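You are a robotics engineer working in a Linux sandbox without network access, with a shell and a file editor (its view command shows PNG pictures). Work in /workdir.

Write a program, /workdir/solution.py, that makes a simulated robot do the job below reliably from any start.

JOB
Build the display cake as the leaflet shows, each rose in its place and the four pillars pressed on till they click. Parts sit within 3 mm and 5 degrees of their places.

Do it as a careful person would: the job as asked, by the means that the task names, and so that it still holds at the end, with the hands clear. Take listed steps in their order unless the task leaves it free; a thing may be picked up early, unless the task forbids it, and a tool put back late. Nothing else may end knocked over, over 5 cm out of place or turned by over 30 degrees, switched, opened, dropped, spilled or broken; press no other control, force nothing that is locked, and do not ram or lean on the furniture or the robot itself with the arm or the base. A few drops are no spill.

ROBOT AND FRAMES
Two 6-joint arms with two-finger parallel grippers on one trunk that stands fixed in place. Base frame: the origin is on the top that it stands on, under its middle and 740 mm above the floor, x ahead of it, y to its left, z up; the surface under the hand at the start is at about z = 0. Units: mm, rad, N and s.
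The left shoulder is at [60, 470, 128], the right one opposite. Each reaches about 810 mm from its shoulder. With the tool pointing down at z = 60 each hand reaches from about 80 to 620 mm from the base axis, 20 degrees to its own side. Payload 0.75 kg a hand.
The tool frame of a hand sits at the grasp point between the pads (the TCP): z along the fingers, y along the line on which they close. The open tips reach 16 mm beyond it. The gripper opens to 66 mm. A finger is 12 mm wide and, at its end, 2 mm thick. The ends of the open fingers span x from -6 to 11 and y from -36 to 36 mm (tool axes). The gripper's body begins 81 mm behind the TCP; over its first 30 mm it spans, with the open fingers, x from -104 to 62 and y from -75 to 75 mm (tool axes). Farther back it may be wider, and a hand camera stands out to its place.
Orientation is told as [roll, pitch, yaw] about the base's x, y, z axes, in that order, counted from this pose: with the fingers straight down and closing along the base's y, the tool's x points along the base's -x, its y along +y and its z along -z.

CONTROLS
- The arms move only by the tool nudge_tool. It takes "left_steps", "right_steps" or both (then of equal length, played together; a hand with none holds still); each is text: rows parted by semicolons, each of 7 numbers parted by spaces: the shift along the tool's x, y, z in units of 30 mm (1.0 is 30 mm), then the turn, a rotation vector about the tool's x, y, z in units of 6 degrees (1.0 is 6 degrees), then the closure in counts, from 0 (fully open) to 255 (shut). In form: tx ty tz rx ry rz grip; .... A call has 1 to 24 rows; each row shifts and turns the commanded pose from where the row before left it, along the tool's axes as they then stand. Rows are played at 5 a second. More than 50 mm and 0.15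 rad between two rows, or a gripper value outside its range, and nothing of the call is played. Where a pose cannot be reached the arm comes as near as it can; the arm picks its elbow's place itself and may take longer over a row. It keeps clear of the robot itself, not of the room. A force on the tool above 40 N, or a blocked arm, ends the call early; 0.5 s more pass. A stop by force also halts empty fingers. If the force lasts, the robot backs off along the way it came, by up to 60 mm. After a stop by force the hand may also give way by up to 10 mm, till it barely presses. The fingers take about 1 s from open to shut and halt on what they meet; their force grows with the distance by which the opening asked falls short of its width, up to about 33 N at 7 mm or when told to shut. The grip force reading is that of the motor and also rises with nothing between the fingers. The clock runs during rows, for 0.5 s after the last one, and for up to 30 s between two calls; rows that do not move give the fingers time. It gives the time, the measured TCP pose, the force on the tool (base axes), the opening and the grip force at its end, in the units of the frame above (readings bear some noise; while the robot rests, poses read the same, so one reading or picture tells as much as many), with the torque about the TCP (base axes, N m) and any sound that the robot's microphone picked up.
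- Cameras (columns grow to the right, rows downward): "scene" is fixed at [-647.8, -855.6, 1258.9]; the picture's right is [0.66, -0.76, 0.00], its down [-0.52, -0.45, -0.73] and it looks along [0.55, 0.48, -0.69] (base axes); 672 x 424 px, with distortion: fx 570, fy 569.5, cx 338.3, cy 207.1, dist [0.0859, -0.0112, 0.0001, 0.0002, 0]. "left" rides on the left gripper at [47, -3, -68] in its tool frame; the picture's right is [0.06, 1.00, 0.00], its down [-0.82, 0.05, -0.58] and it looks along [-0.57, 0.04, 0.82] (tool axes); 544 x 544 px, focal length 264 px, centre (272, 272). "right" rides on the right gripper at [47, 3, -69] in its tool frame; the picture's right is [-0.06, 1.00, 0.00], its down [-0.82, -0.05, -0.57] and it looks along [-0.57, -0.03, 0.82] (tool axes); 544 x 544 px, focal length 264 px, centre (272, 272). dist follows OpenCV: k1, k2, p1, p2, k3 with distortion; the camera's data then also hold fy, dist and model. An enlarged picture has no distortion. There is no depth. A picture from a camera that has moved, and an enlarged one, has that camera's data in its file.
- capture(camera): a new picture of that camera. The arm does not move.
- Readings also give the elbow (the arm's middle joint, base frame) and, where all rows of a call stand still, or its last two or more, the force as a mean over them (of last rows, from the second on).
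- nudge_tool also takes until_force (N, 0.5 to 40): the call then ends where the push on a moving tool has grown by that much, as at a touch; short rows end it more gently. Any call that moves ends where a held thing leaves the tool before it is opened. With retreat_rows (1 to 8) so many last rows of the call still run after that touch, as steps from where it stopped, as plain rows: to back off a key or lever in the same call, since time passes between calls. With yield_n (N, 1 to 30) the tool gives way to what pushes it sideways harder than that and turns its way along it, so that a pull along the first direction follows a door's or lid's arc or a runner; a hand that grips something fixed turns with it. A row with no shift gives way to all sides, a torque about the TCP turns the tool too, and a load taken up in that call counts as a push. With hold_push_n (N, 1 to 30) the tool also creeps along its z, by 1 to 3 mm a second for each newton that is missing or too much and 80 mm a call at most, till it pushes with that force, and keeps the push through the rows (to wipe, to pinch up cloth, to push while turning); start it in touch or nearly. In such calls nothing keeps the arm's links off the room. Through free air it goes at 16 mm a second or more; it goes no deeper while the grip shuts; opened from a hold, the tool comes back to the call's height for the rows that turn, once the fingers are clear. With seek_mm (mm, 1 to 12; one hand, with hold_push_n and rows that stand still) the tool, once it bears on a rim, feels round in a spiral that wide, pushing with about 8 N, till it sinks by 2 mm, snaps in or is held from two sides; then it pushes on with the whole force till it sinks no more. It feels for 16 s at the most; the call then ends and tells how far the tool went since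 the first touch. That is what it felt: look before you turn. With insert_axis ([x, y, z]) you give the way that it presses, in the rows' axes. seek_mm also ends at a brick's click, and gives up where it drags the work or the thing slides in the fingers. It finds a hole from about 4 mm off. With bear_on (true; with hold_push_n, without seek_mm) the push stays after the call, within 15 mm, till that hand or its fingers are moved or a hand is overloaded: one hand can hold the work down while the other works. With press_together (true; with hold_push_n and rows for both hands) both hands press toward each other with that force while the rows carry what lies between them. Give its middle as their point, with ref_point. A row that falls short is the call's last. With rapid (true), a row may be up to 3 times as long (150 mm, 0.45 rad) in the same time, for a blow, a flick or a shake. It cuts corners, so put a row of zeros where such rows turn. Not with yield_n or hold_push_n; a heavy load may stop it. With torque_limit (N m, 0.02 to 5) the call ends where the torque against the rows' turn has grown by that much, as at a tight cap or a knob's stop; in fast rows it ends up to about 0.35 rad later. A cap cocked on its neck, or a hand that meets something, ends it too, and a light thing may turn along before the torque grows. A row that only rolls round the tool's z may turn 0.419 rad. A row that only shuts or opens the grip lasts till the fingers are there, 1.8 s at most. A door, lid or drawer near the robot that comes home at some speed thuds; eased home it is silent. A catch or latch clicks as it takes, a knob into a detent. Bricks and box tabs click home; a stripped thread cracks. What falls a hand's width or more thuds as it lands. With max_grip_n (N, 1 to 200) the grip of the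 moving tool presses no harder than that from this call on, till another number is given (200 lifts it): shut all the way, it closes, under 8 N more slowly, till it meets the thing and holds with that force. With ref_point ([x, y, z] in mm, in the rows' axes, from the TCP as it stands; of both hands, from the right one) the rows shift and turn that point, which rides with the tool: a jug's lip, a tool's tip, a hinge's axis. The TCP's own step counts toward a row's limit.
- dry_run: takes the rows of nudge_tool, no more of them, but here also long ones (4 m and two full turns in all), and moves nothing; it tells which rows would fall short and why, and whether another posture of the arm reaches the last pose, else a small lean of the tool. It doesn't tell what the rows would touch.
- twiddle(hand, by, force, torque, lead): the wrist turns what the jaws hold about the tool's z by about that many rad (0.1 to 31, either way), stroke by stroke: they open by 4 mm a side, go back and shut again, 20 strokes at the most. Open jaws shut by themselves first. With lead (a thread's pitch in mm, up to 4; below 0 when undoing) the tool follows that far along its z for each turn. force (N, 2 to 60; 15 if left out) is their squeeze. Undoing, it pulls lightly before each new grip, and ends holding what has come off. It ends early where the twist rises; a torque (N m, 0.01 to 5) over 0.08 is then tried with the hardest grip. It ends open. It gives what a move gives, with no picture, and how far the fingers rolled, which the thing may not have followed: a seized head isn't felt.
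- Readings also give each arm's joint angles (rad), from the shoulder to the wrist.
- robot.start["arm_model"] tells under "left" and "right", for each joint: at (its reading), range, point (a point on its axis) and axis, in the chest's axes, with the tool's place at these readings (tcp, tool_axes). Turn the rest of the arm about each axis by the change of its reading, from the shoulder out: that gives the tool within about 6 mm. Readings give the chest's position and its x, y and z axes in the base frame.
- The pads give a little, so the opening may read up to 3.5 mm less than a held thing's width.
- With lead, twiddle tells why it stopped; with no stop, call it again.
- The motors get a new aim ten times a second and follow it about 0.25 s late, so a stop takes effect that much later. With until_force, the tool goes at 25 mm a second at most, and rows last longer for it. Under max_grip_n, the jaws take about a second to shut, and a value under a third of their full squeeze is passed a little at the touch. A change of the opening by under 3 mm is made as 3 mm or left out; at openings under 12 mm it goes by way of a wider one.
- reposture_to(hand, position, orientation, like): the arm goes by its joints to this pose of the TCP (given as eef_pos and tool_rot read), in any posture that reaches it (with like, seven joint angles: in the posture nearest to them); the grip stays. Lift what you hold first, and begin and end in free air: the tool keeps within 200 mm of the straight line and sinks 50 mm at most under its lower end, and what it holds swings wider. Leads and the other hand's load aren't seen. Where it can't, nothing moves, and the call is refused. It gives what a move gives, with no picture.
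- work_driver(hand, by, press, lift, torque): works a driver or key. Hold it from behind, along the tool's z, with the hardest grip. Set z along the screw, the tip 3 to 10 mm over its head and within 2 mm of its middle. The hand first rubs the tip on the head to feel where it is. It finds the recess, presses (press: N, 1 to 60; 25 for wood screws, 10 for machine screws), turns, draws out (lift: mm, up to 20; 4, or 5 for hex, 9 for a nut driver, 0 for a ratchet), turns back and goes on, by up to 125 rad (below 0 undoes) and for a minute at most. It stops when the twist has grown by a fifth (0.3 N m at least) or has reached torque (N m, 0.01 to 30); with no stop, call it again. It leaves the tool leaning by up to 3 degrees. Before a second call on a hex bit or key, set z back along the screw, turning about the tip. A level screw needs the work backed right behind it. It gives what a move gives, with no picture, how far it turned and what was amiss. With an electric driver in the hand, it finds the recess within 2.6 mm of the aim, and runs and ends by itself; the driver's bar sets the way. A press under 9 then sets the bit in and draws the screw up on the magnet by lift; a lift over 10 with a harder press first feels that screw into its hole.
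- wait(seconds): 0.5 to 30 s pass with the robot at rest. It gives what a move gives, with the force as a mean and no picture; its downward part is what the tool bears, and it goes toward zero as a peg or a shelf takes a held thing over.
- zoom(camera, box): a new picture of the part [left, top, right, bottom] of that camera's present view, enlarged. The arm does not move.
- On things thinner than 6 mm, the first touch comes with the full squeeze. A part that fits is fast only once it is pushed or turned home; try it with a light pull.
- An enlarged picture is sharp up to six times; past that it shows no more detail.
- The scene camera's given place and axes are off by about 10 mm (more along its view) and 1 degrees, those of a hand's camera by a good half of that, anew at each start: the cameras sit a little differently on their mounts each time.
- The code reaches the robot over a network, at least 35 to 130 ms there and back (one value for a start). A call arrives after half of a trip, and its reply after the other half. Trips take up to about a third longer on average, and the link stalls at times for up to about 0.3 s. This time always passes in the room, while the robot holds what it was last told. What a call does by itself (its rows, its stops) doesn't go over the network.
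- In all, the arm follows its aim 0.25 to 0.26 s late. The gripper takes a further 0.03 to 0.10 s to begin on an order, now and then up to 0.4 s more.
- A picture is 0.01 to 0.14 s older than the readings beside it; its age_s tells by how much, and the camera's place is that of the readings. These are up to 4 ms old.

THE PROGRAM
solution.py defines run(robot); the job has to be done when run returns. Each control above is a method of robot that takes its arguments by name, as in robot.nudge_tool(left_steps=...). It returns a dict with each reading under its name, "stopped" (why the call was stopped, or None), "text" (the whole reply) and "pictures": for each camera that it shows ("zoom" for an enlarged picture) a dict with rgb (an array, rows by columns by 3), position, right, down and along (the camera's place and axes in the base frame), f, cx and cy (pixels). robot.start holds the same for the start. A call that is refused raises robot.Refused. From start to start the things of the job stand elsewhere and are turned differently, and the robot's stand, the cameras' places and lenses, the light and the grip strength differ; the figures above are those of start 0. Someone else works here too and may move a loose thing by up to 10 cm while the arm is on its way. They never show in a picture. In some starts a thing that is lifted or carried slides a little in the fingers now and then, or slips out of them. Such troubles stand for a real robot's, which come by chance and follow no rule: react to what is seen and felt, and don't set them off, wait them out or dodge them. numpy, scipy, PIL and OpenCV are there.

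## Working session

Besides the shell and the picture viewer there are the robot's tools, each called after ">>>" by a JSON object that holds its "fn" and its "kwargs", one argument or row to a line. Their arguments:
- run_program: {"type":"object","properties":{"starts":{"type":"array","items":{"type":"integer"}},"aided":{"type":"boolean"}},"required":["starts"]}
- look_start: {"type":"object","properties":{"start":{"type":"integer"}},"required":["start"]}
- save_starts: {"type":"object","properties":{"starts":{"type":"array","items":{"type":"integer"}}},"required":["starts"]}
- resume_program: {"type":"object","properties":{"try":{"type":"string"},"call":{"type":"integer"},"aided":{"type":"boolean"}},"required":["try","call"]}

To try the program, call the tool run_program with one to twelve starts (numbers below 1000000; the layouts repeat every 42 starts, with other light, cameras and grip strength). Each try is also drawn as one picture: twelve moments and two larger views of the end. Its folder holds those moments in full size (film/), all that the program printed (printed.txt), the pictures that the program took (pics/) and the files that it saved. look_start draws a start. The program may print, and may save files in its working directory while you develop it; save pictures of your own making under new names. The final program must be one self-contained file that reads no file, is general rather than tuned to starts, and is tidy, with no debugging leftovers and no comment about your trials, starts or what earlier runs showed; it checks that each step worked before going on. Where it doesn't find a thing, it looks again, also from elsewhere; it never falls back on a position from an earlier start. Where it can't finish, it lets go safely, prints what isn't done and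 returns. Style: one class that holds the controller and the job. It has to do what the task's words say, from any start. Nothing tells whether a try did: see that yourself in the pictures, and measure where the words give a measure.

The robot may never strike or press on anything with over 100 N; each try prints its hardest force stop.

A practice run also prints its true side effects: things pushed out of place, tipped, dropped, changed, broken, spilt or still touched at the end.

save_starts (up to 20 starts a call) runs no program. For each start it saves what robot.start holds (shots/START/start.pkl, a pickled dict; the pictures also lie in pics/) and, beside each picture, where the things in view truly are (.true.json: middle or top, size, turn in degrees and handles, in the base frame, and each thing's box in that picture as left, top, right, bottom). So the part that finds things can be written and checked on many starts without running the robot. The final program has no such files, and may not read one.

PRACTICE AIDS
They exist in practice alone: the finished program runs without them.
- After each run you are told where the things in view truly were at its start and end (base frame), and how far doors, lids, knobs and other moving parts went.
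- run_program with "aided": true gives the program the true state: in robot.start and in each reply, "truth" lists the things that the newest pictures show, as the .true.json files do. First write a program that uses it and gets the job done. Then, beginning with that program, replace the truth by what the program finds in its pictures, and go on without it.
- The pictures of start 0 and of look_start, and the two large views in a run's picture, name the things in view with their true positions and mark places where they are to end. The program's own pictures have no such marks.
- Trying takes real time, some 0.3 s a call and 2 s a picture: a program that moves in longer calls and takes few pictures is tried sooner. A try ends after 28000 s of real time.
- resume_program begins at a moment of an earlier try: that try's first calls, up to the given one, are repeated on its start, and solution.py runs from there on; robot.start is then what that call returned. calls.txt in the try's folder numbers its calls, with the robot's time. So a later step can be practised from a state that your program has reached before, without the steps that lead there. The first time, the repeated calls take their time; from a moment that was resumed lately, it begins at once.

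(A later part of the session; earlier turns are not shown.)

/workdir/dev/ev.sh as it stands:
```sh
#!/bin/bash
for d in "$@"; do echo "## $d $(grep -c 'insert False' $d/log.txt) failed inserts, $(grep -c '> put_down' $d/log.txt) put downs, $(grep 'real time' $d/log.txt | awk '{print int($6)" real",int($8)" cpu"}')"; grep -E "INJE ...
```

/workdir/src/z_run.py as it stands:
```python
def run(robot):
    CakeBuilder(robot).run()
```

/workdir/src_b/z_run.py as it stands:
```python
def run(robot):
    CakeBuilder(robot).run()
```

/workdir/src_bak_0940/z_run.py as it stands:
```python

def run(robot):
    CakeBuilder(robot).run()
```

>>> {"fn": "run_program", "kwargs": {
  "starts": [271,313,253,256,257,260,261,262,263,265,266,268]
}}

```text
start 271: the program ran to its end; ended at 1314 s after 1011 calls; force stops 0; side effects: none; picture: runs/037_start271/film.png
truly, at the start (base frame, mm): bottom tier middle [350.0, -50.0, 49.0], turned -90.0 degrees; red paste rose middle [421.0, 186.0, 18.0], turned -162.0 degrees; pink paste rose middle [179.0, 263.0, 18.0], turned -84.0 degrees; yellow paste rose middle [497.0, 210.0, 18.0], turned 175.0 degrees; white paste rose middle [452.0, 270.0, 18.0], turned -59.0 degrees; upper plate middle [424.0, -275.0, 17.0], turned -84.0 degrees; top tier middle [575.0, 58.0, 24.0], turned -69.0 degrees; heart topper middle [218.0, 190.0, 31.0], turned -21.0 degrees; cake pillar middle [240.0, -481.0, 11.0], turned 113.0 degrees; cake pillar middle [262.0, -228.0, 11.0], turned -157.0 degrees; cake pillar middle [262.0, -366.0, 11.0], turned 152.0 degrees; cake pillar middle [403.0, -490.0, 11.0], turned -95.0 degrees; flower block middle [320.0, 225.0, 12.0], turned -90.0 degrees; display cake leaflet middle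 [624.0, -290.0, 133.0], turned -90.0 degrees
truly, at the end (base frame, mm): bottom tier middle [349.0, -52.0, 49.0], turned -90.0 degrees; red paste rose middle [348.0, -52.0, 92.0], turned 46.0 degrees; pink paste rose middle [280.0, 1.0, 84.0], turned 3.0 degrees; yellow paste rose middle [262.0, -52.0, 84.0], turned 118.0 degrees; white paste rose middle [281.0, -105.0, 84.0], turned -170.0 degrees; upper plate middle [348.0, -52.0, 170.0], turned -90.0 degrees; top tier middle [348.0, -51.0, 189.0], turned 86.0 degrees; heart topper middle [347.0, -51.0, 232.0], turned 89.0 degrees; cake pillar middle [313.0, -88.0, 124.0], turned -124.0 degrees; cake pillar middle [313.0, -16.0, 124.0], turned -62.0 degrees; cake pillar middle [385.0, -16.0, 124.0], turned -148.0 degrees; cake pillar middle [385.0, -88.0, 124.0], turned -52.0 degrees; flower block middle [320.0, 225.0, 12.0], turned -90.0 degrees; display cake leaflet middle [624.0, -290.0, 133.0], turned -90.0 degrees
The cake is built.

start 313: the program ran to its end; ended at 1372 s after 1016 calls; force stops 0; side effects: none; picture: runs/037_start313/film.png
truly, at the start (base frame, mm): bottom tier middle [350.0, -50.0, 49.0], turned -90.0 degrees; red paste rose middle [421.0, 186.0, 18.0], turned -162.0 degrees; pink paste rose middle [179.0, 263.0, 18.0], turned -84.0 degrees; yellow paste rose middle [497.0, 210.0, 18.0], turned 175.0 degrees; white paste rose middle [452.0, 270.0, 18.0], turned -59.0 degrees; upper plate middle [424.0, -275.0, 17.0], turned -84.0 degrees; top tier middle [575.0, 58.0, 24.0], turned -69.0 degrees; heart topper middle [218.0, 190.0, 31.0], turned -21.0 degrees; cake pillar middle [240.0, -481.0, 11.0], turned 113.0 degrees; cake pillar middle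 [262.0, -228.0, 11.0], turned -157.0 degrees; cake pillar middle [262.0, -366.0, 11.0], turned 152.0 degrees; cake pillar middle [403.0, -490.0, 11.0], turned -95.0 degrees; flower block middle [320.0, 225.0, 12.0], turned -90.0 degrees; display cake leaflet middle [624.0, -290.0, 133.0], turned -90.0 degrees
truly, at the end (base frame, mm): bottom tier middle [348.0, -55.0, 49.0], turned -90.0 degrees; red paste rose middle [348.0, -55.0, 92.0], turned 45.0 degrees; pink paste rose middle [280.0, 0.0, 84.0], turned 6.0 degrees; yellow paste rose middle [261.0, -54.0, 84.0], turned 116.0 degrees; white paste rose middle [279.0, -107.0, 84.0], turned -168.0 degrees; upper plate middle [348.0, -55.0, 170.0], turned -90.0 degrees; top tier middle [348.0, -55.0, 189.0], turned 106.0 degrees; heart topper middle [348.0, -54.0, 232.0], turned 88.0 degrees; cake pillar middle [312.0, -91.0, 124.0], turned -120.0 degrees; cake pillar middle [312.0, -18.0, 124.0], turned -77.0 degrees; cake pillar middle [384.0, -19.0, 124.0], turned -109.0 degrees; cake pillar middle [384.0, -91.0, 124.0], turned -41.0 degrees; flower block middle [320.0, 225.0, 12.0], turned -90.0 degrees; display cake leaflet middle [624.0, -290.0, 133.0], turned -90.0 degrees
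The cake is built.

start 253: the program ran to its end; ended at 1191 s after 864 calls; force stops 0; side effects: none; picture: runs/037_start253/film.png
truly, at the start (base frame, mm): bottom tier middle [350.0, -50.0, 49.0], turned -90.0 degrees; red paste rose middle [488.0, 269.0, 18.0], turned -63.0 degrees; pink paste rose middle [169.0, 143.0, 18.0], turned 45.0 degrees; yellow paste rose middle [394.0, 309.0, 18.0], turned -60.0 degrees; white paste rose middle [572.0, 100.0, 18.0], turned -11.0 degrees; upper plate middle [422.0, -259.0, 17.0], turned -90.0 degrees; top tier middle [440.0, 157.0, 24.0], turned -85.0 degrees; heart topper middle [390.0, 400.0, 31.0], turned 144.0 degrees; cake pillar middle [160.0, -191.0, 11.0], turned -5.0 degrees; cake pillar middle [294.0, -336.0, 11.0], turned 45.0 degrees; cake pillar middle [281.0, -262.0, 11.0], turned 15.0 degrees; cake pillar middle [361.0, -449.0, 11.0], turned 50.0 degrees; flower block middle [320.0, 225.0, 12.0], turned -90.0 degrees; display cake leaflet middle [608.0, -287.0, 133.0], turned -89.0 degrees
truly, at the end (base frame, mm): bottom tier middle [348.0, -53.0, 49.0], turned -90.0 degrees; red paste rose middle [349.0, -53.0, 92.0], turned 76.0 degrees; pink paste rose middle [280.0, 1.0, 84.0], turned 139.0 degrees; yellow paste rose middle [262.0, -53.0, 84.0], turned -144.0 degrees; white paste rose middle [280.0, -107.0, 84.0], turned -91.0 degrees; upper plate middle [348.0, -53.0, 170.0], turned -90.0 degrees; top tier middle [347.0, -53.0, 189.0], turned 170.0 degrees; heart topper middle [347.0, -53.0, 232.0], turned 90.0 degrees; cake pillar middle [312.0, -17.0, 124.0], turned -74.0 degrees; cake pillar middle [385.0, -89.0, 124.0], turned -45.0 degrees; cake pillar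 middle [313.0, -89.0, 124.0], turned -71.0 degrees; display cake leaflet middle [608.0, -287.0, 133.0], turned -89.0 degrees; flower block middle [320.0, 225.0, 12.0], turned -90.0 degrees
The cake is built.

start 256: the program ran to its end; ended at 1134 s after 902 calls; force stops 0; side effects: none; picture: runs/037_start256/film.png
truly, at the start (base frame, mm): bottom tier middle [318.0, -49.0, 49.0], turned -90.0 degrees; red paste rose middle [102.0, 117.0, 18.0], turned 169.0 degrees; pink paste rose middle [341.0, 111.0, 18.0], turned -8.0 degrees; yellow paste rose middle [497.0, 167.0, 18.0], turned 75.0 degrees; white paste rose middle [108.0, 318.0, 18.0], turned 61.0 degrees; upper plate middle [375.0, -265.0, 17.0], turned -90.0 degrees; top tier middle [417.0, 368.0, 24.0], turned 3.0 degrees; heart topper middle [370.0, 233.0, 31.0], turned 102.0 degrees; cake pillar middle [237.0, -345.0, 11.0], turned -94.0 degrees; cake pillar middle [73.0, -148.0, 11.0], turned -53.0 degrees; cake pillar middle [391.0, -378.0, 11.0], turned 81.0 degrees; cake pillar middle [320.0, -387.0, 11.0], turned -102.0 degrees; flower block middle [270.0, 225.0, 12.0], turned -90.0 degrees; display cake leaflet middle [567.0, -264.0, 133.0], turned -91.0 degrees
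truly, at the end (base frame, mm): bottom tier middle [316.0, -52.0, 49.0], turned -90.0 degrees; red paste rose middle [317.0, -51.0, 92.0], turned 116.0 degrees; pink paste rose middle [248.0, 1.0, 84.0], turned 59.0 degrees; yellow paste rose middle [230.0, -52.0, 84.0], turned -46.0 degrees; white paste rose middle [248.0, -106.0, 84.0], turned 138.0 degrees; upper plate middle [317.0, -52.0, 170.0], turned -90.0 degrees; top tier middle [317.0, -51.0, 189.0], turned -162.0 degrees; heart topper middle [317.0, -52.0, 232.0], turned 89.0 degrees; cake pillar middle [281.0, -88.0, 124.0], turned -89.0 degrees; cake pillar middle [353.0, -87.0, 124.0], turned -100.0 degrees; cake pillar middle [280.0, -16.0, 124.0], turned -74.0 degrees; flower block middle [270.0, 225.0, 12.0], turned -90.0 degrees; display cake leaflet middle [567.0, -264.0, 133.0], turned -91.0 degrees
The cake is built.

start 257: the program ran to its end; ended at 1425 s after 1112 calls; force stops 0; side effects: none; picture: runs/037_start257/film.png
truly, at the start (base frame, mm): bottom tier middle [336.0, -66.0, 49.0], turned -91.0 degrees; red paste rose middle [477.0, 339.0, 18.0], turned -153.0 degrees; pink paste rose middle [128.0, -7.0, 18.0], turned -84.0 degrees; yellow paste rose middle [445.0, 439.0, 18.0], turned -154.0 degrees; white paste rose middle [420.0, 283.0, 18.0], turned -92.0 degrees; upper plate middle [431.0, -310.0, 17.0], turned -75.0 degrees; top tier middle [469.0, 178.0, 24.0], turned 114.0 degrees; heart topper middle [125.0, 269.0, 31.0], turned -73.0 degrees; cake pillar middle [288.0, -255.0, 11.0], turned 54.0 degrees; cake pillar middle [385.0, -468.0, 11.0], turned -26.0 degrees; cake pillar middle [216.0, -333.0, 11.0], turned 92.0 degrees;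 cake pillar middle [279.0, -506.0, 11.0], turned 153.0 degrees; flower block middle [320.0, 225.0, 12.0], turned -90.0 degrees; display cake leaflet middle [627.0, -302.0, 133.0], turned -90.0 degrees
truly, at the end (base frame, mm): bottom tier middle [333.0, -70.0, 49.0], turned -91.0 degrees; red paste rose middle [334.0, -70.0, 92.0], turned 88.0 degrees; pink paste rose middle [267.0, -15.0, 84.0], turned -15.0 degrees; yellow paste rose middle [246.0, -68.0, 84.0], turned 87.0 degrees; white paste rose middle [263.0, -122.0, 84.0], turned 153.0 degrees; upper plate middle [333.0, -70.0, 170.0], turned 88.0 degrees; top tier middle [333.0, -69.0, 189.0], turned 38.0 degrees; heart topper middle [333.0, -68.0, 232.0], turned 88.0 degrees; cake pillar middle [296.0, -105.0, 124.0], turned -102.0 degrees; cake pillar middle [298.0, -33.0, 124.0], turned -107.0 degrees; cake pillar middle [368.0, -107.0, 124.0], turned -89.0 degrees; flower block middle [320.0, 225.0, 12.0], turned -90.0 degrees; display cake leaflet middle [627.0, -302.0, 133.0], turned -90.0 degrees
The cake is built.

start 260: the program ran to its end; ended at 1303 s after 1030 calls; force stops 0; side effects: none; picture: runs/037_start260/film.png
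truly, at the start (base frame, mm): bottom tier middle [300.0, -50.0, 49.0], turned -90.0 degrees; red paste rose middle [478.0, 258.0, 18.0], turned 20.0 degrees; pink paste rose middle [365.0, 271.0, 18.0], turned 29.0 degrees; yellow paste rose middle [501.0, 8.0, 18.0], turned -171.0 degrees; white paste rose middle [600.0, 102.0, 18.0], turned 92.0 degrees; upper plate middle [374.0, -273.0, 17.0], turned -97.0 degrees; top tier middle [365.0, 153.0, 24.0], turned -90.0 degrees; heart topper middle [347.0, 394.0, 31.0], turned 115.0 degrees; cake pillar middle [400.0, -427.0, 11.0], turned -99.0 degrees; cake pillar middle [166.0, -230.0, 11.0], turned 20.0 degrees; cake pillar middle [250.0, -234.0, 11.0], turned 128.0 degrees; display cake leaflet middle [575.0, -318.0, 133.0], turned -92.0 degrees; flower block middle [270.0, 225.0, 12.0], turned -90.0 degrees
truly, at the end (base frame, mm): bottom tier middle [298.0, -54.0, 49.0], turned -90.0 degrees; red paste rose middle [298.0, -54.0, 92.0], turned -30.0 degrees; pink paste rose middle [230.0, 0.0, 84.0], turned 71.0 degrees; yellow paste rose middle [212.0, -53.0, 84.0], turned -58.0 degrees; white paste rose middle [230.0, -107.0, 84.0], turned -2.0 degrees; upper plate middle [299.0, -54.0, 170.0], turned -90.0 degrees; top tier middle [299.0, -53.0, 189.0], turned -85.0 degrees; heart topper middle [299.0, -53.0, 232.0], turned -91.0 degrees; cake pillar middle [335.0, -18.0, 124.0], turned -101.0 degrees; cake pillar middle [262.0, -89.0, 124.0], turned -73.0 degrees; cake pillar middle [334.0, -90.0, 124.0], turned -12.0 degrees; display cake leaflet middle [575.0, -318.0, 133.0], turned -92.0 degrees; flower block middle [270.0, 225.0, 12.0], turned -90.0 degrees
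The cake is built.

start 261: the program ran to its end; ended at 1232 s after 909 calls; force stops 0; side effects: none; picture: runs/037_start261/film.png
truly, at the start (base frame, mm): bottom tier middle [368.0, -62.0, 49.0], turned -92.0 degrees; red paste rose middle [266.0, 326.0, 18.0], turned -84.0 degrees; pink paste rose middle [553.0, 107.0, 18.0], turned -45.0 degrees; yellow paste rose middle [86.0, 218.0, 18.0], turned -89.0 degrees; white paste rose middle [190.0, 324.0, 18.0], turned 139.0 degrees; upper plate middle [429.0, -415.0, 17.0], turned 7.0 degrees; top tier middle [430.0, 147.0, 24.0], turned -88.0 degrees; heart topper middle [415.0, 332.0, 31.0], turned -63.0 degrees; cake pillar middle [295.0, -233.0, 11.0], turned -15.0 degrees; cake pillar middle [244.0, -325.0, 11.0], turned 16.0 degrees; cake pillar middle [211.0, -470.0, 11.0], turned 45.0 degrees; cake pillar middle [455.0, -244.0, 11.0], turned -173.0 degrees; flower block middle [328.0, 238.0, 12.0], turned -86.0 degrees; display cake leaflet middle [623.0, -262.0, 133.0], turned -88.0 degrees
truly, at the end (base frame, mm): bottom tier middle [366.0, -65.0, 49.0], turned -92.0 degrees; red paste rose middle [366.0, -65.0, 92.0], turned 138.0 degrees; pink paste rose middle [298.0, -10.0, 84.0], turned -36.0 degrees; yellow paste rose middle [278.0, -63.0, 84.0], turned 58.0 degrees; white paste rose middle [295.0, -117.0, 84.0], turned -135.0 degrees; upper plate middle [366.0, -66.0, 170.0], turned -2.0 degrees; top tier middle [366.0, -66.0, 189.0], turned 150.0 degrees; heart topper middle [366.0, -66.0, 232.0], turned -92.0 degrees; cake pillar middle [401.0, -102.0, 124.0], turned -46.0 degrees; cake pillar middle [331.0, -28.0, 124.0], turned -50.0 degrees; cake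 pillar middle [329.0, -100.0, 124.0], turned -72.0 degrees; flower block middle [328.0, 238.0, 12.0], turned -86.0 degrees; display cake leaflet middle [623.0, -262.0, 133.0], turned -88.0 degrees
The cake is built.

start 262: the program ran to its end; ended at 1271 s after 993 calls; force stops 0; side effects: none; picture: runs/037_start262/film.png
truly, at the start (base frame, mm): bottom tier middle [350.0, -50.0, 49.0], turned -90.0 degrees; red paste rose middle [582.0, 74.0, 18.0], turned -82.0 degrees; pink paste rose middle [199.0, 158.0, 18.0], turned 133.0 degrees; yellow paste rose middle [238.0, 280.0, 18.0], turned -19.0 degrees; white paste rose middle [532.0, -15.0, 18.0], turned -87.0 degrees; upper plate middle [436.0, -261.0, 17.0], turned -91.0 degrees; top tier middle [426.0, 160.0, 24.0], turned -94.0 degrees; heart topper middle [598.0, 262.0, 31.0], turned -159.0 degrees; cake pillar middle [289.0, -445.0, 11.0], turned -137.0 degrees; cake pillar middle [248.0, -225.0, 11.0], turned 129.0 degrees; cake pillar middle [212.0, -313.0, 11.0], turned 168.0 degrees; cake pillar middle [436.0, -397.0, 11.0], turned 5.0 degrees; flower block middle [320.0, 225.0, 12.0], turned -90.0 degrees; display cake leaflet middle [626.0, -316.0, 133.0], turned -90.0 degrees
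truly, at the end (base frame, mm): bottom tier middle [348.0, -53.0, 49.0], turned -90.0 degrees; red paste rose middle [349.0, -53.0, 92.0], turned 151.0 degrees; pink paste rose middle [281.0, 1.0, 84.0], turned -137.0 degrees; yellow paste rose middle [262.0, -52.0, 84.0], turned 20.0 degrees; white paste rose middle [280.0, -106.0, 84.0], turned -78.0 degrees; upper plate middle [348.0, -52.0, 170.0], turned -90.0 degrees; top tier middle [348.0, -52.0, 189.0], turned -171.0 degrees; heart topper middle [348.0, -51.0, 232.0], turned 89.0 degrees; cake pillar middle [313.0, -17.0, 124.0], turned -69.0 degrees; cake pillar middle [384.0, -89.0, 124.0], turned -46.0 degrees; cake pillar middle [312.0, -89.0, 124.0], turned -122.0 degrees; display cake leaflet middle [626.0, -316.0, 133.0], turned -90.0 degrees; flower block middle [320.0, 225.0, 12.0], turned -90.0 degrees
The cake is built.

start 263: the program ran to its end; ended at 1418 s after 1051 calls; force stops 0; side effects: none; picture: runs/037_start263/film.png
truly, at the start (base frame, mm): 
truly, at the end (base frame, mm): bottom tier middle [338.0, -51.0, 49.0], turned -93.0 degrees; red paste rose middle [338.0, -51.0, 92.0], turned 178.0 degrees; pink paste rose middle [273.0, 5.0, 84.0], turned -101.0 degrees; yellow paste rose middle [252.0, -47.0, 84.0], turned -29.0 degrees; white paste rose middle [267.0, -102.0, 84.0], turned 73.0 degrees; upper plate middle [338.0, -51.0, 170.0], turned -3.0 degrees; top tier middle [338.0, -51.0, 189.0], turned -40.0 degrees; heart topper middle [338.0, -51.0, 232.0], turned -93.0 degrees; cake pillar middle [372.0, -89.0, 124.0], turned -123.0 degrees; cake pillar middle [301.0, -86.0, 124.0], turned -86.0 degrees; cake pillar middle [304.0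, -14.0, 124.0], turned -59.0 degrees; flower block middle [354.0, 230.0, 12.0], turned -89.0 degrees; display cake leaflet middle [632.0, -279.0, 133.0], turned -90.0 degrees
The cake is built.

start 265: the program ran to its end; ended at 1328 s after 1032 calls; force stops 0; side effects: none; picture: runs/037_start265/film.png
truly, at the start (base frame, mm): bottom tier middle [314.0, -62.0, 49.0], turned -85.0 degrees; red paste rose middle [471.0, 266.0, 18.0], turned 84.0 degrees; pink paste rose middle [209.0, 141.0, 18.0], turned 0.0 degrees; yellow paste rose middle [138.0, 298.0, 18.0], turned 103.0 degrees; white paste rose middle [190.0, 228.0, 18.0], turned 97.0 degrees; upper plate middle [401.0, -471.0, 17.0], turned -148.0 degrees; top tier middle [566.0, 129.0, 24.0], turned 20.0 degrees; heart topper middle [520.0, 283.0, 31.0], turned -105.0 degrees; cake pillar middle [120.0, -339.0, 11.0], turned 148.0 degrees; cake pillar middle [284.0, -295.0, 11.0], turned -83.0 degrees; cake pillar middle [468.0, -339.0, 11.0], turned 166.0 degrees; cake pillar middle [229.0, -437.0, 11.0], turned 28.0 degrees; flower block middle [320.0, 225.0, 12.0], turned -90.0 degrees; display cake leaflet middle [631.0, -290.0, 133.0], turned -90.0 degrees
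truly, at the end (base frame, mm): bottom tier middle [313.0, -66.0, 49.0], turned -85.0 degrees; red paste rose middle [313.0, -66.0, 92.0], turned 4.0 degrees; pink paste rose middle [240.0, -18.0, 84.0], turned 76.0 degrees; yellow paste rose middle [226.0, -74.0, 84.0], turned 170.0 degrees; white paste rose middle [249.0, -125.0, 84.0], turned 109.0 degrees; upper plate middle [313.0, -66.0, 170.0], turned -175.0 degrees; top tier middle [313.0, -67.0, 189.0], turned -79.0 degrees; heart topper middle [313.0, -67.0, 232.0], turned -85.0 degrees; cake pillar middle [280.0, -105.0, 124.0], turned -117.0 degrees; cake pillar middle [274.0, -33.0, 124.0], turned -68.0 degrees; cake pillar middle [352.0, -99.0, 124.0], turned -44.0 degrees; cake pillar middle [346.0, -27.0, 124.0], turned -100.0 degrees; display cake leaflet middle [631.0, -290.0, 133.0], turned -90.0 degrees; flower block middle [320.0, 225.0, 12.0], turned -90.0 degrees
The cake is built.

start 266: the program ran to its end; ended at 1253 s after 975 calls; force stops 0; side effects: none; picture: runs/037_start266/film.png
truly, at the start (base frame, mm): bottom tier middle [350.0, -50.0, 49.0], turned -90.0 degrees; red paste rose middle [445.0, 320.0, 18.0], turned 160.0 degrees; pink paste rose middle [149.0, 222.0, 18.0], turned -153.0 degrees; yellow paste rose middle [373.0, 389.0, 18.0], turned -71.0 degrees; white paste rose middle [172.0, 137.0, 18.0], turned -16.0 degrees; upper plate middle [381.0, -261.0, 17.0], turned -89.0 degrees; top tier middle [515.0, 174.0, 24.0], turned -175.0 degrees; heart topper middle [516.0, 283.0, 31.0], turned 39.0 degrees; cake pillar middle [205.0, -342.0, 11.0], turned -73.0 degrees; cake pillar middle [271.0, -381.0, 11.0], turned 87.0 degrees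; cake pillar middle [415.0, -472.0, 11.0], turned 173.0 degrees; cake pillar middle [434.0, -378.0, 11.0], turned 26.0 degrees; flower block middle [320.0, 225.0, 12.0], turned -90.0 degrees; display cake leaflet middle [631.0, -291.0, 133.0], turned -91.0 degrees
truly, at the end (base frame, mm): bottom tier middle [348.0, -56.0, 49.0], turned -90.0 degrees; red paste rose middle [348.0, -55.0, 92.0], turned 91.0 degrees; pink paste rose middle [280.0, -2.0, 84.0], turned -61.0 degrees; yellow paste rose middle [262.0, -55.0, 84.0], turned -157.0 degrees; white paste rose middle [280.0, -108.0, 84.0], turned -104.0 degrees; upper plate middle [348.0, -56.0, 170.0], turned -90.0 degrees; top tier middle [348.0, -56.0, 189.0], turned 96.0 degrees; heart topper middle [348.0, -55.0, 232.0], turned -90.0 degrees; cake pillar middle [312.0, -20.0, 124.0], turned -90.0 degrees; cake pillar middle [384.0, -92.0, 124.0], turned -63.0 degrees; cake pillar middle [312.0, -92.0, 124.0], turned -75.0 degrees; flower block middle [320.0, 225.0, 12.0], turned -90.0 degrees; display cake leaflet middle [631.0, -291.0, 133.0], turned -91.0 degrees
The cake is built.

start 268: the program ran to its end; ended at 1725 s after 1281 calls; force stops 0; side effects: none; picture: runs/037_start268/film.png
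truly, at the start (base frame, mm): bottom tier middle [350.0, -50.0, 49.0], turned -90.0 degrees; red paste rose middle [391.0, 210.0, 18.0], turned -115.0 degrees; pink paste rose middle [542.0, -9.0, 18.0], turned 62.0 degrees; yellow paste rose middle [318.0, 414.0, 18.0], turned -54.0 degrees; white paste rose middle [110.0, 109.0, 18.0], turned -141.0 degrees; upper plate middle [425.0, -265.0, 17.0], turned -90.0 degrees; top tier middle [537.0, 215.0, 24.0], turned 60.0 degrees; heart topper middle [156.0, 248.0, 31.0], turned 96.0 degrees; cake pillar middle [125.0, -272.0, 11.0], turned -162.0 degrees; cake pillar middle [276.0, -385.0, 11.0], turned 145.0 degrees; cake pillar middle [440.0, -378.0, 11.0], turned 106.0 degrees; cake pillar middle [138.0, -156.0, 11.0], turned 131.0 degrees; flower block middle [320.0, 225.0, 12.0], turned -90.0 degrees
truly, at the end (base frame, mm): bottom tier middle [349.0, -53.0, 49.0], turned -90.0 degrees; red paste rose middle [349.0, -53.0, 92.0], turned 44.0 degrees; pink paste rose middle [280.0, 1.0, 84.0], turned 58.0 degrees; yellow paste rose middle [263.0, -52.0, 84.0], turned 89.0 degrees; white paste rose middle [281.0, -107.0, 84.0], turned -17.0 degrees; upper plate middle [349.0, -52.0, 170.0], turned -90.0 degrees; top tier middle [349.0, -52.0, 189.0], turned -56.0 degrees; heart topper middle [348.0, -51.0, 232.0], turned -91.0 degrees; cake pillar middle [313.0, -89.0, 124.0], turned -79.0 degrees; cake pillar middle [313.0, -17.0, 124.0], turned -53.0 degrees; cake pillar middle [385.0, -89.0, 124.0], turned -122.0 degrees; display cake leaflet middle [614.0, -332.0, 133.0], turned -89.0 degrees; flower block middle [320.0, 225.0, 12.0], turned -90.0 degrees
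The cake is built.
```

```bash
cd /workdir && dev/final.sh && cp solution.py final_c.py && W=170 dev/ev.sh runs/037_start*
```

```text
1955 lines; long: [] trailing: [] 3 blanks: 0
used once: ['__init__']
no doc: ['__init__', 'residuals']
colours ['pink', 'yellow']
[]
## runs/037_start253 0 failed inserts, 1 put downs, 1710 real 118 cpu
[82 167 v23] prepare True misfit 61.615260072868224
## runs/037_start256 0 failed inserts, 2 put downs, 1784 real 128 cpu
[73 148 v21] cake not seen right
[80 161 v23] prepare True misfit 50.569491519907686
[620 815 v147] not permitted right [ 244.9 -354.    18.2] tilt 138.7 az 87 head 86.9
## runs/037_start257 2 failed inserts, 4 put downs, 1989 real 125 cpu
[21 40 v6] cake not seen left
[71 144 v21] cake not seen right
[79 165 v23] prepare True misfit 44.543977042268686
[467 665 v113] pick (False, 32.9, 0.1) 
[474 673 v115] inspect None 
[812 1064 v179] NOTE stopped in row 1 (right hand): the held thing left the tool; the commanded pose is now the measured one ['stopped in row 1 (right hand): the held thi
[812 1064 v179] travel failed right [334.9  -68.64 223.18]
[812 1064 v179] GIVE UP right 0.0
[901 1171 v199] pick (False, 56.0, 0.0) 
## runs/037_start260 2 failed inserts, 3 put downs, 1892 real 133 cpu
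[77 151 v23] prepare True misfit 44.94448934270463
[914 1167 v204] travel failed left [314.63 -31.62 267.48]
## runs/037_start261 0 failed inserts, 1 put downs, 1735 real 117 cpu
[12 20 v3] cake not seen left
[80 158 v23] cake not seen left
[83 162 v24] prepare True misfit 94.32077338534498
## runs/037_start262 0 failed inserts, 3 put downs, 1897 real 182 cpu
[22 40 v6] cake not seen left
[60 115 v17] cake not seen right
[64 120 v18] cake not seen right
[80 153 v23] prepare True misfit 45.23228740472828
## runs/037_start263 0 failed inserts, 6 put downs, 2093 real 133 cpu
[79 164 v23] prepare True misfit 152.44680776158717
## runs/037_start265 0 failed inserts, 4 put downs, 1905 real 136 cpu
[80 157 v23] prepare True misfit 111.87679907217398
[831 1090 v185] NOTE stopped in row 4 (left hand): the held thing left the tool; the commanded pose is now the measured one ['stopped in row 4 (left hand): the held thing
[831 1090 v185] in hand False 0.87 moved [0. 0. 0. 0. 0. 0.] open 17.8
[831 1090 v185] GIVE UP left 17.8
[843 1106 v188] spot_near top tier 2 3 [] 1s
[843 1106 v188] inspect None 
## runs/037_start266 0 failed inserts, 4 put downs, 1799 real 118 cpu
[59 113 v18] cake not seen right
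[77 147 v23] prepare True misfit 43.807627642202505
[456 625 v112] not permitted right [ 208.7 -351.6   17.6] tilt 139.0 az 107 head 107.1
[458 626 v112] not permitted right [ 206.2 -343.6   18.7] tilt 149.0 az 107 head 107.2
## runs/037_start268 2 failed inserts, 8 put downs, 2434 real 167 cpu
[44 85 v13] cake not seen right
[48 90 v14] cake not seen right
[77 145 v23] prepare True misfit 50.06902511526386
[461 655 v112] pick (False, 43.9, 0.1) 
[472 678 v114] inspect None 
[486 709 v118] inspect None 
[490 721 v119] inspect None 
[506 751 v123] inspect None 
[510 760 v124] spot_near white rose 1 3 [] 2s
[510 760 v124] inspect None 
[555 851 v132] NOTE None ["left hand out of reach, approached as far as the arm can: row 3 (row 3: the arm would meet the robot's body; short by 5.0 mm and 0.017 rad)"]
[555 851 v132] GIVE UP left 26.7
## runs/037_start271 0 failed inserts, 3 put downs, 1972 real 127 cpu
[59 112 v17] cake not seen right
[81 155 v23] prepare True misfit 36.04114608992468
[563 756 v140] not permitted right [ 239.2 -469.4   17.3] tilt 138.3 az -67 head -67.0
[565 756 v140] not permitted right [ 242.5 -477.1   18.6] tilt 148.3 az -67 head -67.0
[731 948 v175] plan None 
[731 948 v175] > drag_near [579.   58.1  -0.3] tilt 0.3 az 176 head -1.2
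[746 969 v176] drag_near True 
[775 1008 v180] NOTE stopped in row 7 (left hand): the held thing left the tool; the commanded pose is now the measured one ['stopped in row 7 (left hand): the held thing
[775 1008 v180] travel failed left [193.75  29.47  99.35]
[775 1008 v180] GIVE UP left 12.9
[845 1106 v189] pick (False, 56.0, 0.1) 
[869 1144 v192] pick (False, 56.0, 0.1) 
## runs/037_start313 1 failed inserts, 2 put downs, 1973 real 123 cpu
[62 122 v17] cake not seen right
[66 127 v18] cake not seen right
[83 161 v23] prepare True misfit 41.45193921549031
[636 883 v144] not permitted right [ 239.  -469.6   17.8] tilt 138.8 az -67 head -67.1
[638 885 v144] not permitted right [ 242.3 -477.4   18.9] tilt 148.8 az -67 head -67.2
[817 1117 v179] plan None 
[817 1117 v179] > drag_near [578.8  58.1  -0.1] tilt 0.2 az 23 head 3.6
[839 1144 v180] drag_near True 
```

View /workdir/runs/037_start271/film.png

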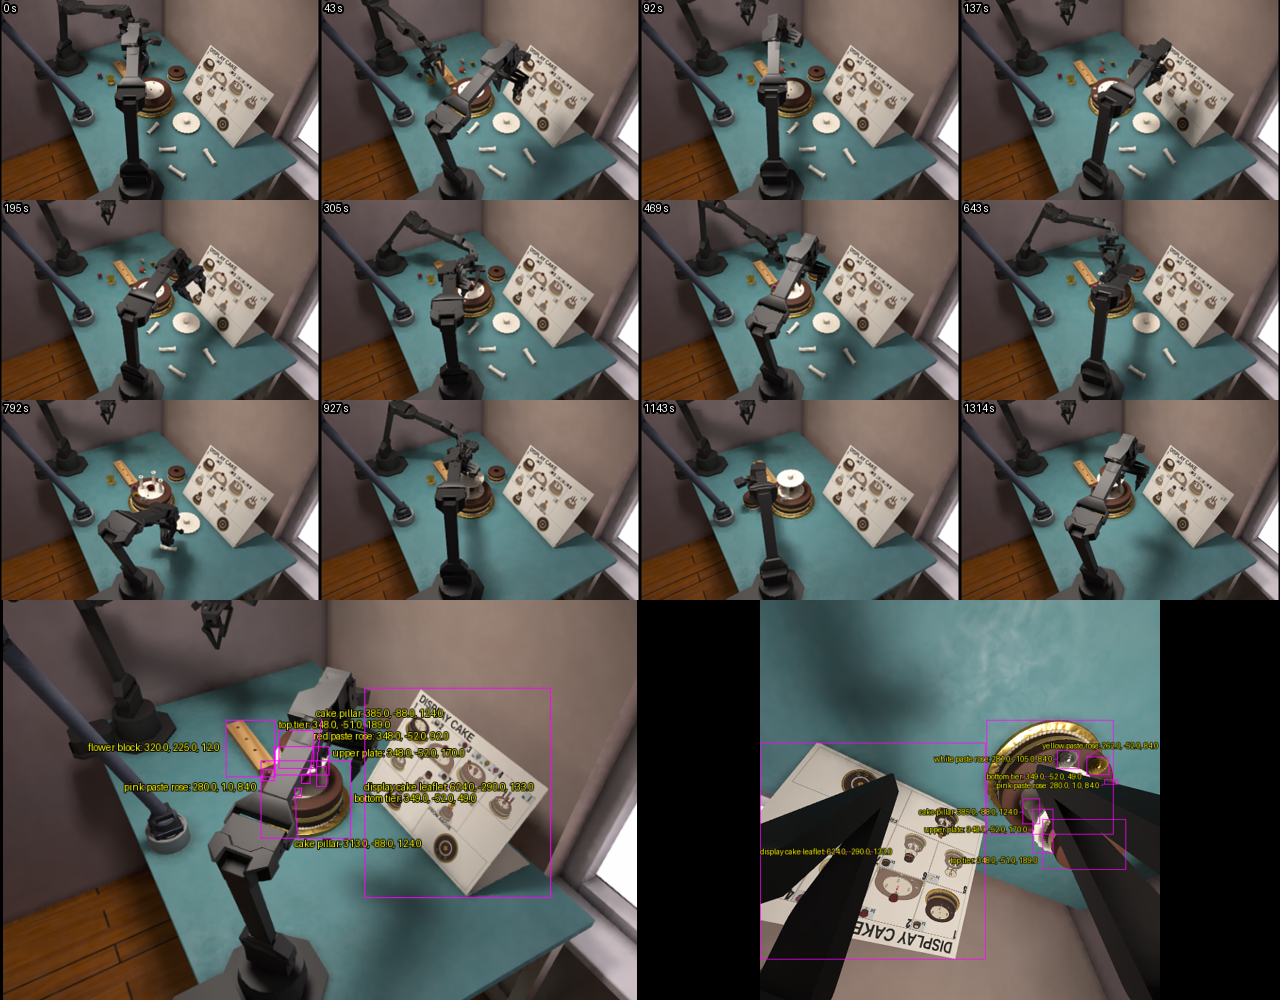

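```bash
cd /workdir && for s in 257 265 271; do echo "#### $s"; sed -n '/===== top tier/,/add top tier/p' runs/037_start$s/log.txt | cut -c1-230; done
```

```text
#### 257
[877 1135 v196] ===== top tier
[885 1152 v198]   found top tier [473.5 181.6   0.5] tilt 0.2 az 149 head -7.7
[885 1152 v198] inspect [473.5 181.6   0.5] tilt 0.2 az 149 head -7.7 
[887 1154 v198] plan ('left', False, 40.0, 56.0, 1.15, 'grip', '[ 6.6 29.8 52.8] tilt 165.0 az -15 head 165.0', 'target', '[172.2  89.   -0. ] tilt 0.0 az 100 head -90.0') 
[901 1171 v199] pick (False, 56.0, 0.0) 
[907 1179 v201]   found top tier [471.5 181.6  -0.1] tilt 0.5 az -171 head 0.1
[907 1179 v201] inspect [471.5 181.6  -0.1] tilt 0.5 az -171 head 0.1 
[909 1181 v201] plan ('left', False, 40.0, 56.0, 1.47, 'grip', '[29.1  9.1 52.8] tilt 165.0 az -75 head 105.0', 'target', '[169.  108.7  -0. ] tilt 0.0 az 4 head -30.0') 
[921 1195 v202] pick (True, 36.5, 5.6) 
[921 1195 v202] > put_down [169.  108.7  -0. ] tilt 0.0 az 4 head -30.0
[923 1196 v203] in hand True 0.24 moved [-2.9  2.5  0.3  0.1 -0.4 -1.9] open 36.5
[927 1206 v204] in hand True 0.45 moved [ 0.1 -0.4 -0.4 -0.5  0.3 -1.3] open 36.5
[933 1212 v204] lower (0.7, array([-0.6, -0.3,  0.7, -0.1,  0.3, -0. ]), array([ 1.1, -0.7,  0.5])) 
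[935 1214 v204] put_down None 
[942 1225 v206]   found top tier [168.6 108.1   0.3] tilt 0.3 az 35 head -0.5
[942 1225 v206] inspect [168.6 108.1   0.3] tilt 0.3 az 35 head -0.5 
[946 1231 v206] plan ('right', True, 40.0, 56.0, 1.33, 'grip', '[29.8  6.6 52.8] tilt 165.0 az 105 head -75.0', 'target', '[339.  -66.1 165. ] tilt 0.0 az -95 head -46.1') 
[961 1250 v207] pick (True, 35.6, 6.9) 
[963 1252 v208] in hand True 0.81 moved [ 0.4 -2.8  0.1 -0.1 -0.   1.7] open 35.6
[963 1252 v208] turn changed -45
[967 1260 v209] in hand True 0.78 moved [-0.   0.1 -0.   0.1  0.  -0.5] open 35.6
[972 1266 v212] over cake q=0.82 at [-3.4  3.3 54.6] lean [-0.2 -1. ] head -45.2 surprise [-0.   0.3  0.1  0.1 -0.2 -0. ] cake moved [-0.   0.4 -0.1]
[972 1266 v212] watch ('left', 'right') 
[977 1269 v214] over cake q=0.80 at [-0.6 -0.3 36.8] lean [-0.2 -0.4] head -45.1 surprise [ 0.  -0.3 -0.  -0.  -0.1 -0.1] cake moved [-0.3 -0.1 -0. ]
[985 1276 v216] over cake q=0.77 at [-0.1  0.3 26. ] lean [-0.1 -0.3] head -45.2 surprise [-0.1  0.  -0.   0.1  0.1 -0. ] cake moved [ 0.1 -0.1 -0. ]
[994 1284 v216] lower (0.3, array([-0.6,  0.8,  0.3,  0.2,  0. , -0.1]), array([0.4, 1.7, 0.4])) 
[997 1286 v218] over cake q=0.81 at [0.  0.7 0.3] lean [-0.  0.] head -44.6 surprise [-0.1  0.2 -0.  -0.1 -0.1  0.5] cake moved [0.1 0.3 0. ]
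[997 1286 v218] insert True 
[997 1286 v218] fit_part ('left', 'right') 
[1002 1290 v220] over cake q=0.84 at [0.  0.8 0.3] lean [ 0.  -0.1] head -44.6 surprise [-0.2  0.2 -0.1  0.1  0.1 -0.1] cake moved [-0.   0.2 -0. ]
[1002 1290 v220] add top tier True
#### 265
[805 1050 v182] ===== top tier
[815 1071 v184]   found top tier [570.  129.    0.4] tilt 0.2 az -160 head -1.1
[815 1071 v184] inspect [570.  129.    0.4] tilt 0.2 az -160 head -1.1 
[817 1073 v184] plan ('left', False, 40.0, 56.0, 1.37, 'grip', '[-1.3 30.5 52.8] tilt 165.0 az 0 head 180.0', 'target', '[175.   91.8  -0. ] tilt 0.0 az 100 head -105.0') 
[831 1090 v185] NOTE stopped in row 4 (left hand): the held thing left the tool; the commanded pose is now the measured one ['stopped in row 4 (left hand): the held thing left the tool; the commanded pose is now the measured one']
[831 1090 v185] pick (True, 17.8, 0.1) 
[831 1090 v185] > put_down [175.   91.8  -0. ] tilt 0.0 az 100 head -105.0
[831 1090 v185] in hand False 0.87 moved [0. 0. 0. 0. 0. 0.] open 17.8
[831 1090 v185] put_down None 
[831 1090 v185] GIVE UP left 17.8
[836 1096 v186]   found top tier [577.4 141.2  -0. ] tilt 0.2 az 145 head 7.6
[843 1106 v188] spot_near top tier 2 3 [] 1s
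[843 1106 v188] inspect None 
[846 1111 v189]   found top tier [626.7 215.4  -0.1] tilt 0.2 az -113 head 1.3
[853 1122 v191]   found top tier [627.2 215.    0.3] tilt 0.3 az -128 head -0.3
[853 1122 v191] inspect [627.2 215.    0.3] tilt 0.3 az -128 head -0.3 
[855 1124 v191] plan ('left', False, 40.0, 56.0, 1.37, 'grip', '[-9.1 29.1 52.8] tilt 165.0 az 15 head -165.0', 'target', '[207.7 115.2  -0. ] tilt 0.0 az 0 head -90.0') 
[868 1138 v192] pick (True, 36.3, 7.6) 
[868 1138 v192] > put_down [207.7 115.2  -0. ] tilt 0.0 az 0 head -90.0
[870 1140 v193] in hand True 0.93 moved [-1.3 -0.8  0.3 -0.1 -0.3 -0.9] open 36.3
[875 1150 v194] in hand True 0.80 moved [ 0.2  0.  -0.1 -0.1 -0.6 -0.1] open 36.3
[883 1157 v194] lower (0.4, array([ 0.1, -0.7,  0.4, -0.1,  0.1,  0.1]), array([-0.1,  2.2,  3.9])) 
[885 1160 v194] put_down None 
[893 1170 v196]   found top tier [207.2 114.4   0.2] tilt 0.6 az 99 head 0.9
[893 1170 v196] inspect [207.2 114.4   0.2] tilt 0.6 az 99 head 0.9 
[897 1176 v196] plan ('right', True, 40.0, 56.0, 1.11, 'grip', '[30.5 -1.7 52.7] tilt 160.0 az 90 head -90.0', 'target', '[317.2 -66.5 165. ] tilt 0.0 az -42 head -40.2') 
[913 1198 v197] pick (True, 37.0, 4.5) 
[915 1199 v198] in hand True 0.92 moved [-0.3 -0.9 -0.7  2.4 -1.3  0.5] open 36.6
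[915 1199 v198] turn changed -45
[919 1207 v199] in hand True 0.93 moved [ 0.   0.3 -0.2  0.3 -0.1  0.9] open 36.6
[924 1213 v202] over cake q=0.88 at [-1.   2.8 56.5] lean [-1.1 -1.8] head -44.3 surprise [ 0.2  0.1 -0.2  0.3 -0.3 -0.2] cake moved [-0.3 -0.  -0.1]
[924 1213 v202] watch ('left', 'right') 
[929 1217 v204] over cake q=0.87 at [ 0.7  0.1 36.6] lean [-0.3 -0.6] head -45.7 surprise [-0.2  0.2 -0.2  0.1  0.  -0.8] cake moved [ 0.3 -0.1 -0.1]
[934 1221 v206] over cake q=0.90 at [ 0.4  0.2 26.3] lean [0.1 0.3] head -45.2 surprise [ 0.1  0.1  0.   0.1 -0.1 -0. ] cake moved [ 0.   0.1 -0. ]
[953 1238 v206] lower (0.6, array([ 0. ,  0.5,  0.6,  0.2,  0. , -0. ]), array([-1. , -1.2,  0.2])) 
[956 1239 v208] over cake q=0.87 at [-0.2  0.   0.4] lean [-0.  -0.2] head -45.1 surprise [-0.2 -0.1 -0.2  0.1  0.1 -0. ] cake moved [0.  0.2 0.1]
[956 1239 v208] insert True 
[956 1239 v208] fit_part ('left', 'right') 
[961 1244 v210] over cake q=0.87 at [-0.  -0.1  0.3] lean [-0.  -0.2] head -43.8 surprise [-0.  -0.  -0.1  0.1  0.   1.2] cake moved [-0.1  0.1 -0.1]
[961 1244 v210] add top tier True
#### 271
[721 929 v173] ===== top tier
[731 948 v175]   found top tier [579.   58.1  -0.3] tilt 0.3 az 176 head -1.2
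[731 948 v175] inspect [579.   58.1  -0.3] tilt 0.3 az 176 head -1.2 
[731 948 v175] plan None 
[731 948 v175] > drag_near [579.   58.1  -0.3] tilt 0.3 az 176 head -1.2
[744 967 v176] pick (True, 37.4, 6.1) 
[746 969 v176] drag_near True 
[754 982 v178]   found top tier [543.3  89.6  -0.1] tilt 0.4 az -141 head 0.9
[754 982 v178] inspect [543.3  89.6  -0.1] tilt 0.4 az -141 head 0.9 
[756 984 v178] plan ('left', False, 40.0, 56.0, 1.14, 'grip', '[ 6.6 29.8 52.8] tilt 165.0 az -15 head 165.0', 'target', '[166.2  45.3  -0. ] tilt 0.0 az 84 head -105.0') 
[772 1002 v179] pick (True, 36.0, 5.8) 
[772 1002 v179] > put_down [166.2  45.3  -0. ] tilt 0.0 az 84 head -105.0
[774 1004 v180] in hand True 0.82 moved [-2.4 -0.8  0.3 -0.   0.2 -1.9] open 36.0
[775 1008 v180] NOTE stopped in row 7 (left hand): the held thing left the tool; the commanded pose is now the measured one ['stopped in row 7 (left hand): the held thing left the tool; the commanded pose is now the measured one']
[775 1008 v180] travel failed left [193.75  29.47  99.35]
[775 1008 v180] put_down None 
[775 1008 v180] GIVE UP left 12.9
[780 1016 v181]   found top tier [576.4 117.2  -0.2] tilt 0.3 az -177 head -5.0
[786 1024 v183]   found top tier [576.4 117.   -0.3] tilt 0.5 az 86 head 1.3
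[786 1024 v183] inspect [576.4 117.   -0.3] tilt 0.5 az 86 head 1.3 
[788 1026 v183] plan ('left', False, 40.0, 56.0, 1.17, 'grip', '[ 6.2 29.9 52.7] tilt 160.0 az -15 head 165.0', 'target', '[170.3  45.5   0. ] tilt 0.0 az -177 head -105.0') 
[802 1043 v184] pick (True, 35.3, 4.2) 
[802 1043 v184] > put_down [170.3  45.5   0. ] tilt 0.0 az -177 head -105.0
[804 1044 v185] in hand True 0.89 moved [-1.1 -0.   0.1  0.2  0.2 -0.5] open 35.3
[809 1060 v186] in hand True 0.75 moved [-0.3 -0.  -0.  -0.1 -0.3  0.3] open 35.3
[816 1066 v186] lower (0.4, array([ 0.5,  0.1,  0.4, -0.1, -0.2,  0.2]), array([ 0. , -0.2,  0.3])) 
[818 1069 v186] put_down None 
[825 1079 v188]   found top tier [169.4  44.7   0.2] tilt 0.5 az 46 head 1.4
[825 1079 v188] inspect [169.4  44.7   0.2] tilt 0.5 az 46 head 1.4 
[829 1086 v188] plan ('right', True, 40.0, 56.0, 0.74, 'grip', '[27.1 14.1 52.8] tilt 165.0 az 120 head -60.0', 'target', '[352.5 -51.2 165. ] tilt 0.0 az -44 head -74.8') 
[845 1106 v189] pick (False, 56.0, 0.1) 
[854 1121 v191]   found top tier [171.8  42.6   0.1] tilt 0.5 az 53 head -2.1
[854 1121 v191] inspect [171.8  42.6   0.1] tilt 0.5 az 53 head -2.1 
[857 1126 v191] plan ('right', True, 40.0, 56.0, 0.85, 'grip', '[  1.3 -30.5  52.8] tilt 165.0 az 180 head -0.0', 'target', '[352.5 -51.2 165. ] tilt 0.0 az -97 head -119.8') 
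[869 1144 v192] pick (False, 56.0, 0.1) 
[878 1160 v194]   found top tier [173.8  41.8   0.6] tilt 0.3 az 39 head 3.8
[878 1160 v194] inspect [173.8  41.8   0.6] tilt 0.3 az 39 head 3.8 
[881 1166 v194] plan ('right', True, 40.0, 56.0, 0.97, 'grip', '[16.4 25.8 52.8] tilt 165.0 az 150 head -30.0', 'target', '[352.5 -51.2 165. ] tilt 0.0 az 134 head -104.8') 
[893 1182 v195] pick (True, 35.3, 7.3) 
[895 1184 v196] in hand True 0.86 moved [ 2.2 -2.  -0.2  0.1 -0.   1.4] open 35.3
[895 1184 v196] turn changed -105
[899 1194 v197] in hand True 0.83 moved [ 0.2 -0.   0.2  0.  -0.7  0.1] open 35.3
[904 1198 v200] over cake q=0.91 at [-0.1  0.6 57.7] lean [-0.3 -0.3] head -104.5 surprise [-0.8  0.2  0.   0.2  0.1  0.2] cake moved [ 0.7  1.1 -0.1]
[904 1198 v200] watch ('left', 'right') 
[908 1201 v202] over cake q=0.84 at [-0.7  0.9 35.7] lean [-0.  -0.2] head -103.0 surprise [ 0.2 -0.2  0.  -0.   0.1  1.5] cake moved [-0.2 -0.3 -0.1]
[916 1207 v204] over cake q=0.82 at [-0.1  0.6 27.1] lean [-0.2 -0.3] head -105.5 surprise [-0.3  0.1 -0.2  0.   0.1 -0.5] cake moved [ 0.3  0.2 -0. ]
[932 1220 v204] lower (1.2, array([ 0.3, -0.1,  1.2, -0. , -0.1, -0. ]), array([-1.1, -2.6, -1.3])) 
[935 1222 v206] over cake q=0.89 at [-0.   0.2  0.9] lean [0.1 0. ] head -106.2 surprise [-0.3  0.1 -0.  -0.   0.1 -1.2] cake moved [ 0.1 -0.   0. ]
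[935 1222 v206] insert True 
[935 1222 v206] fit_part ('left', 'right') 
[940 1226 v208] over cake q=0.92 at [0.2 0.1 0.4] lean [-0.  -0.1] head -106.3 surprise [ 0.2  0.1 -0.5  0.1  0.1 -0.1] cake moved [-0.1 -0.1  0. ]
[940 1226 v208] add top tier True
```

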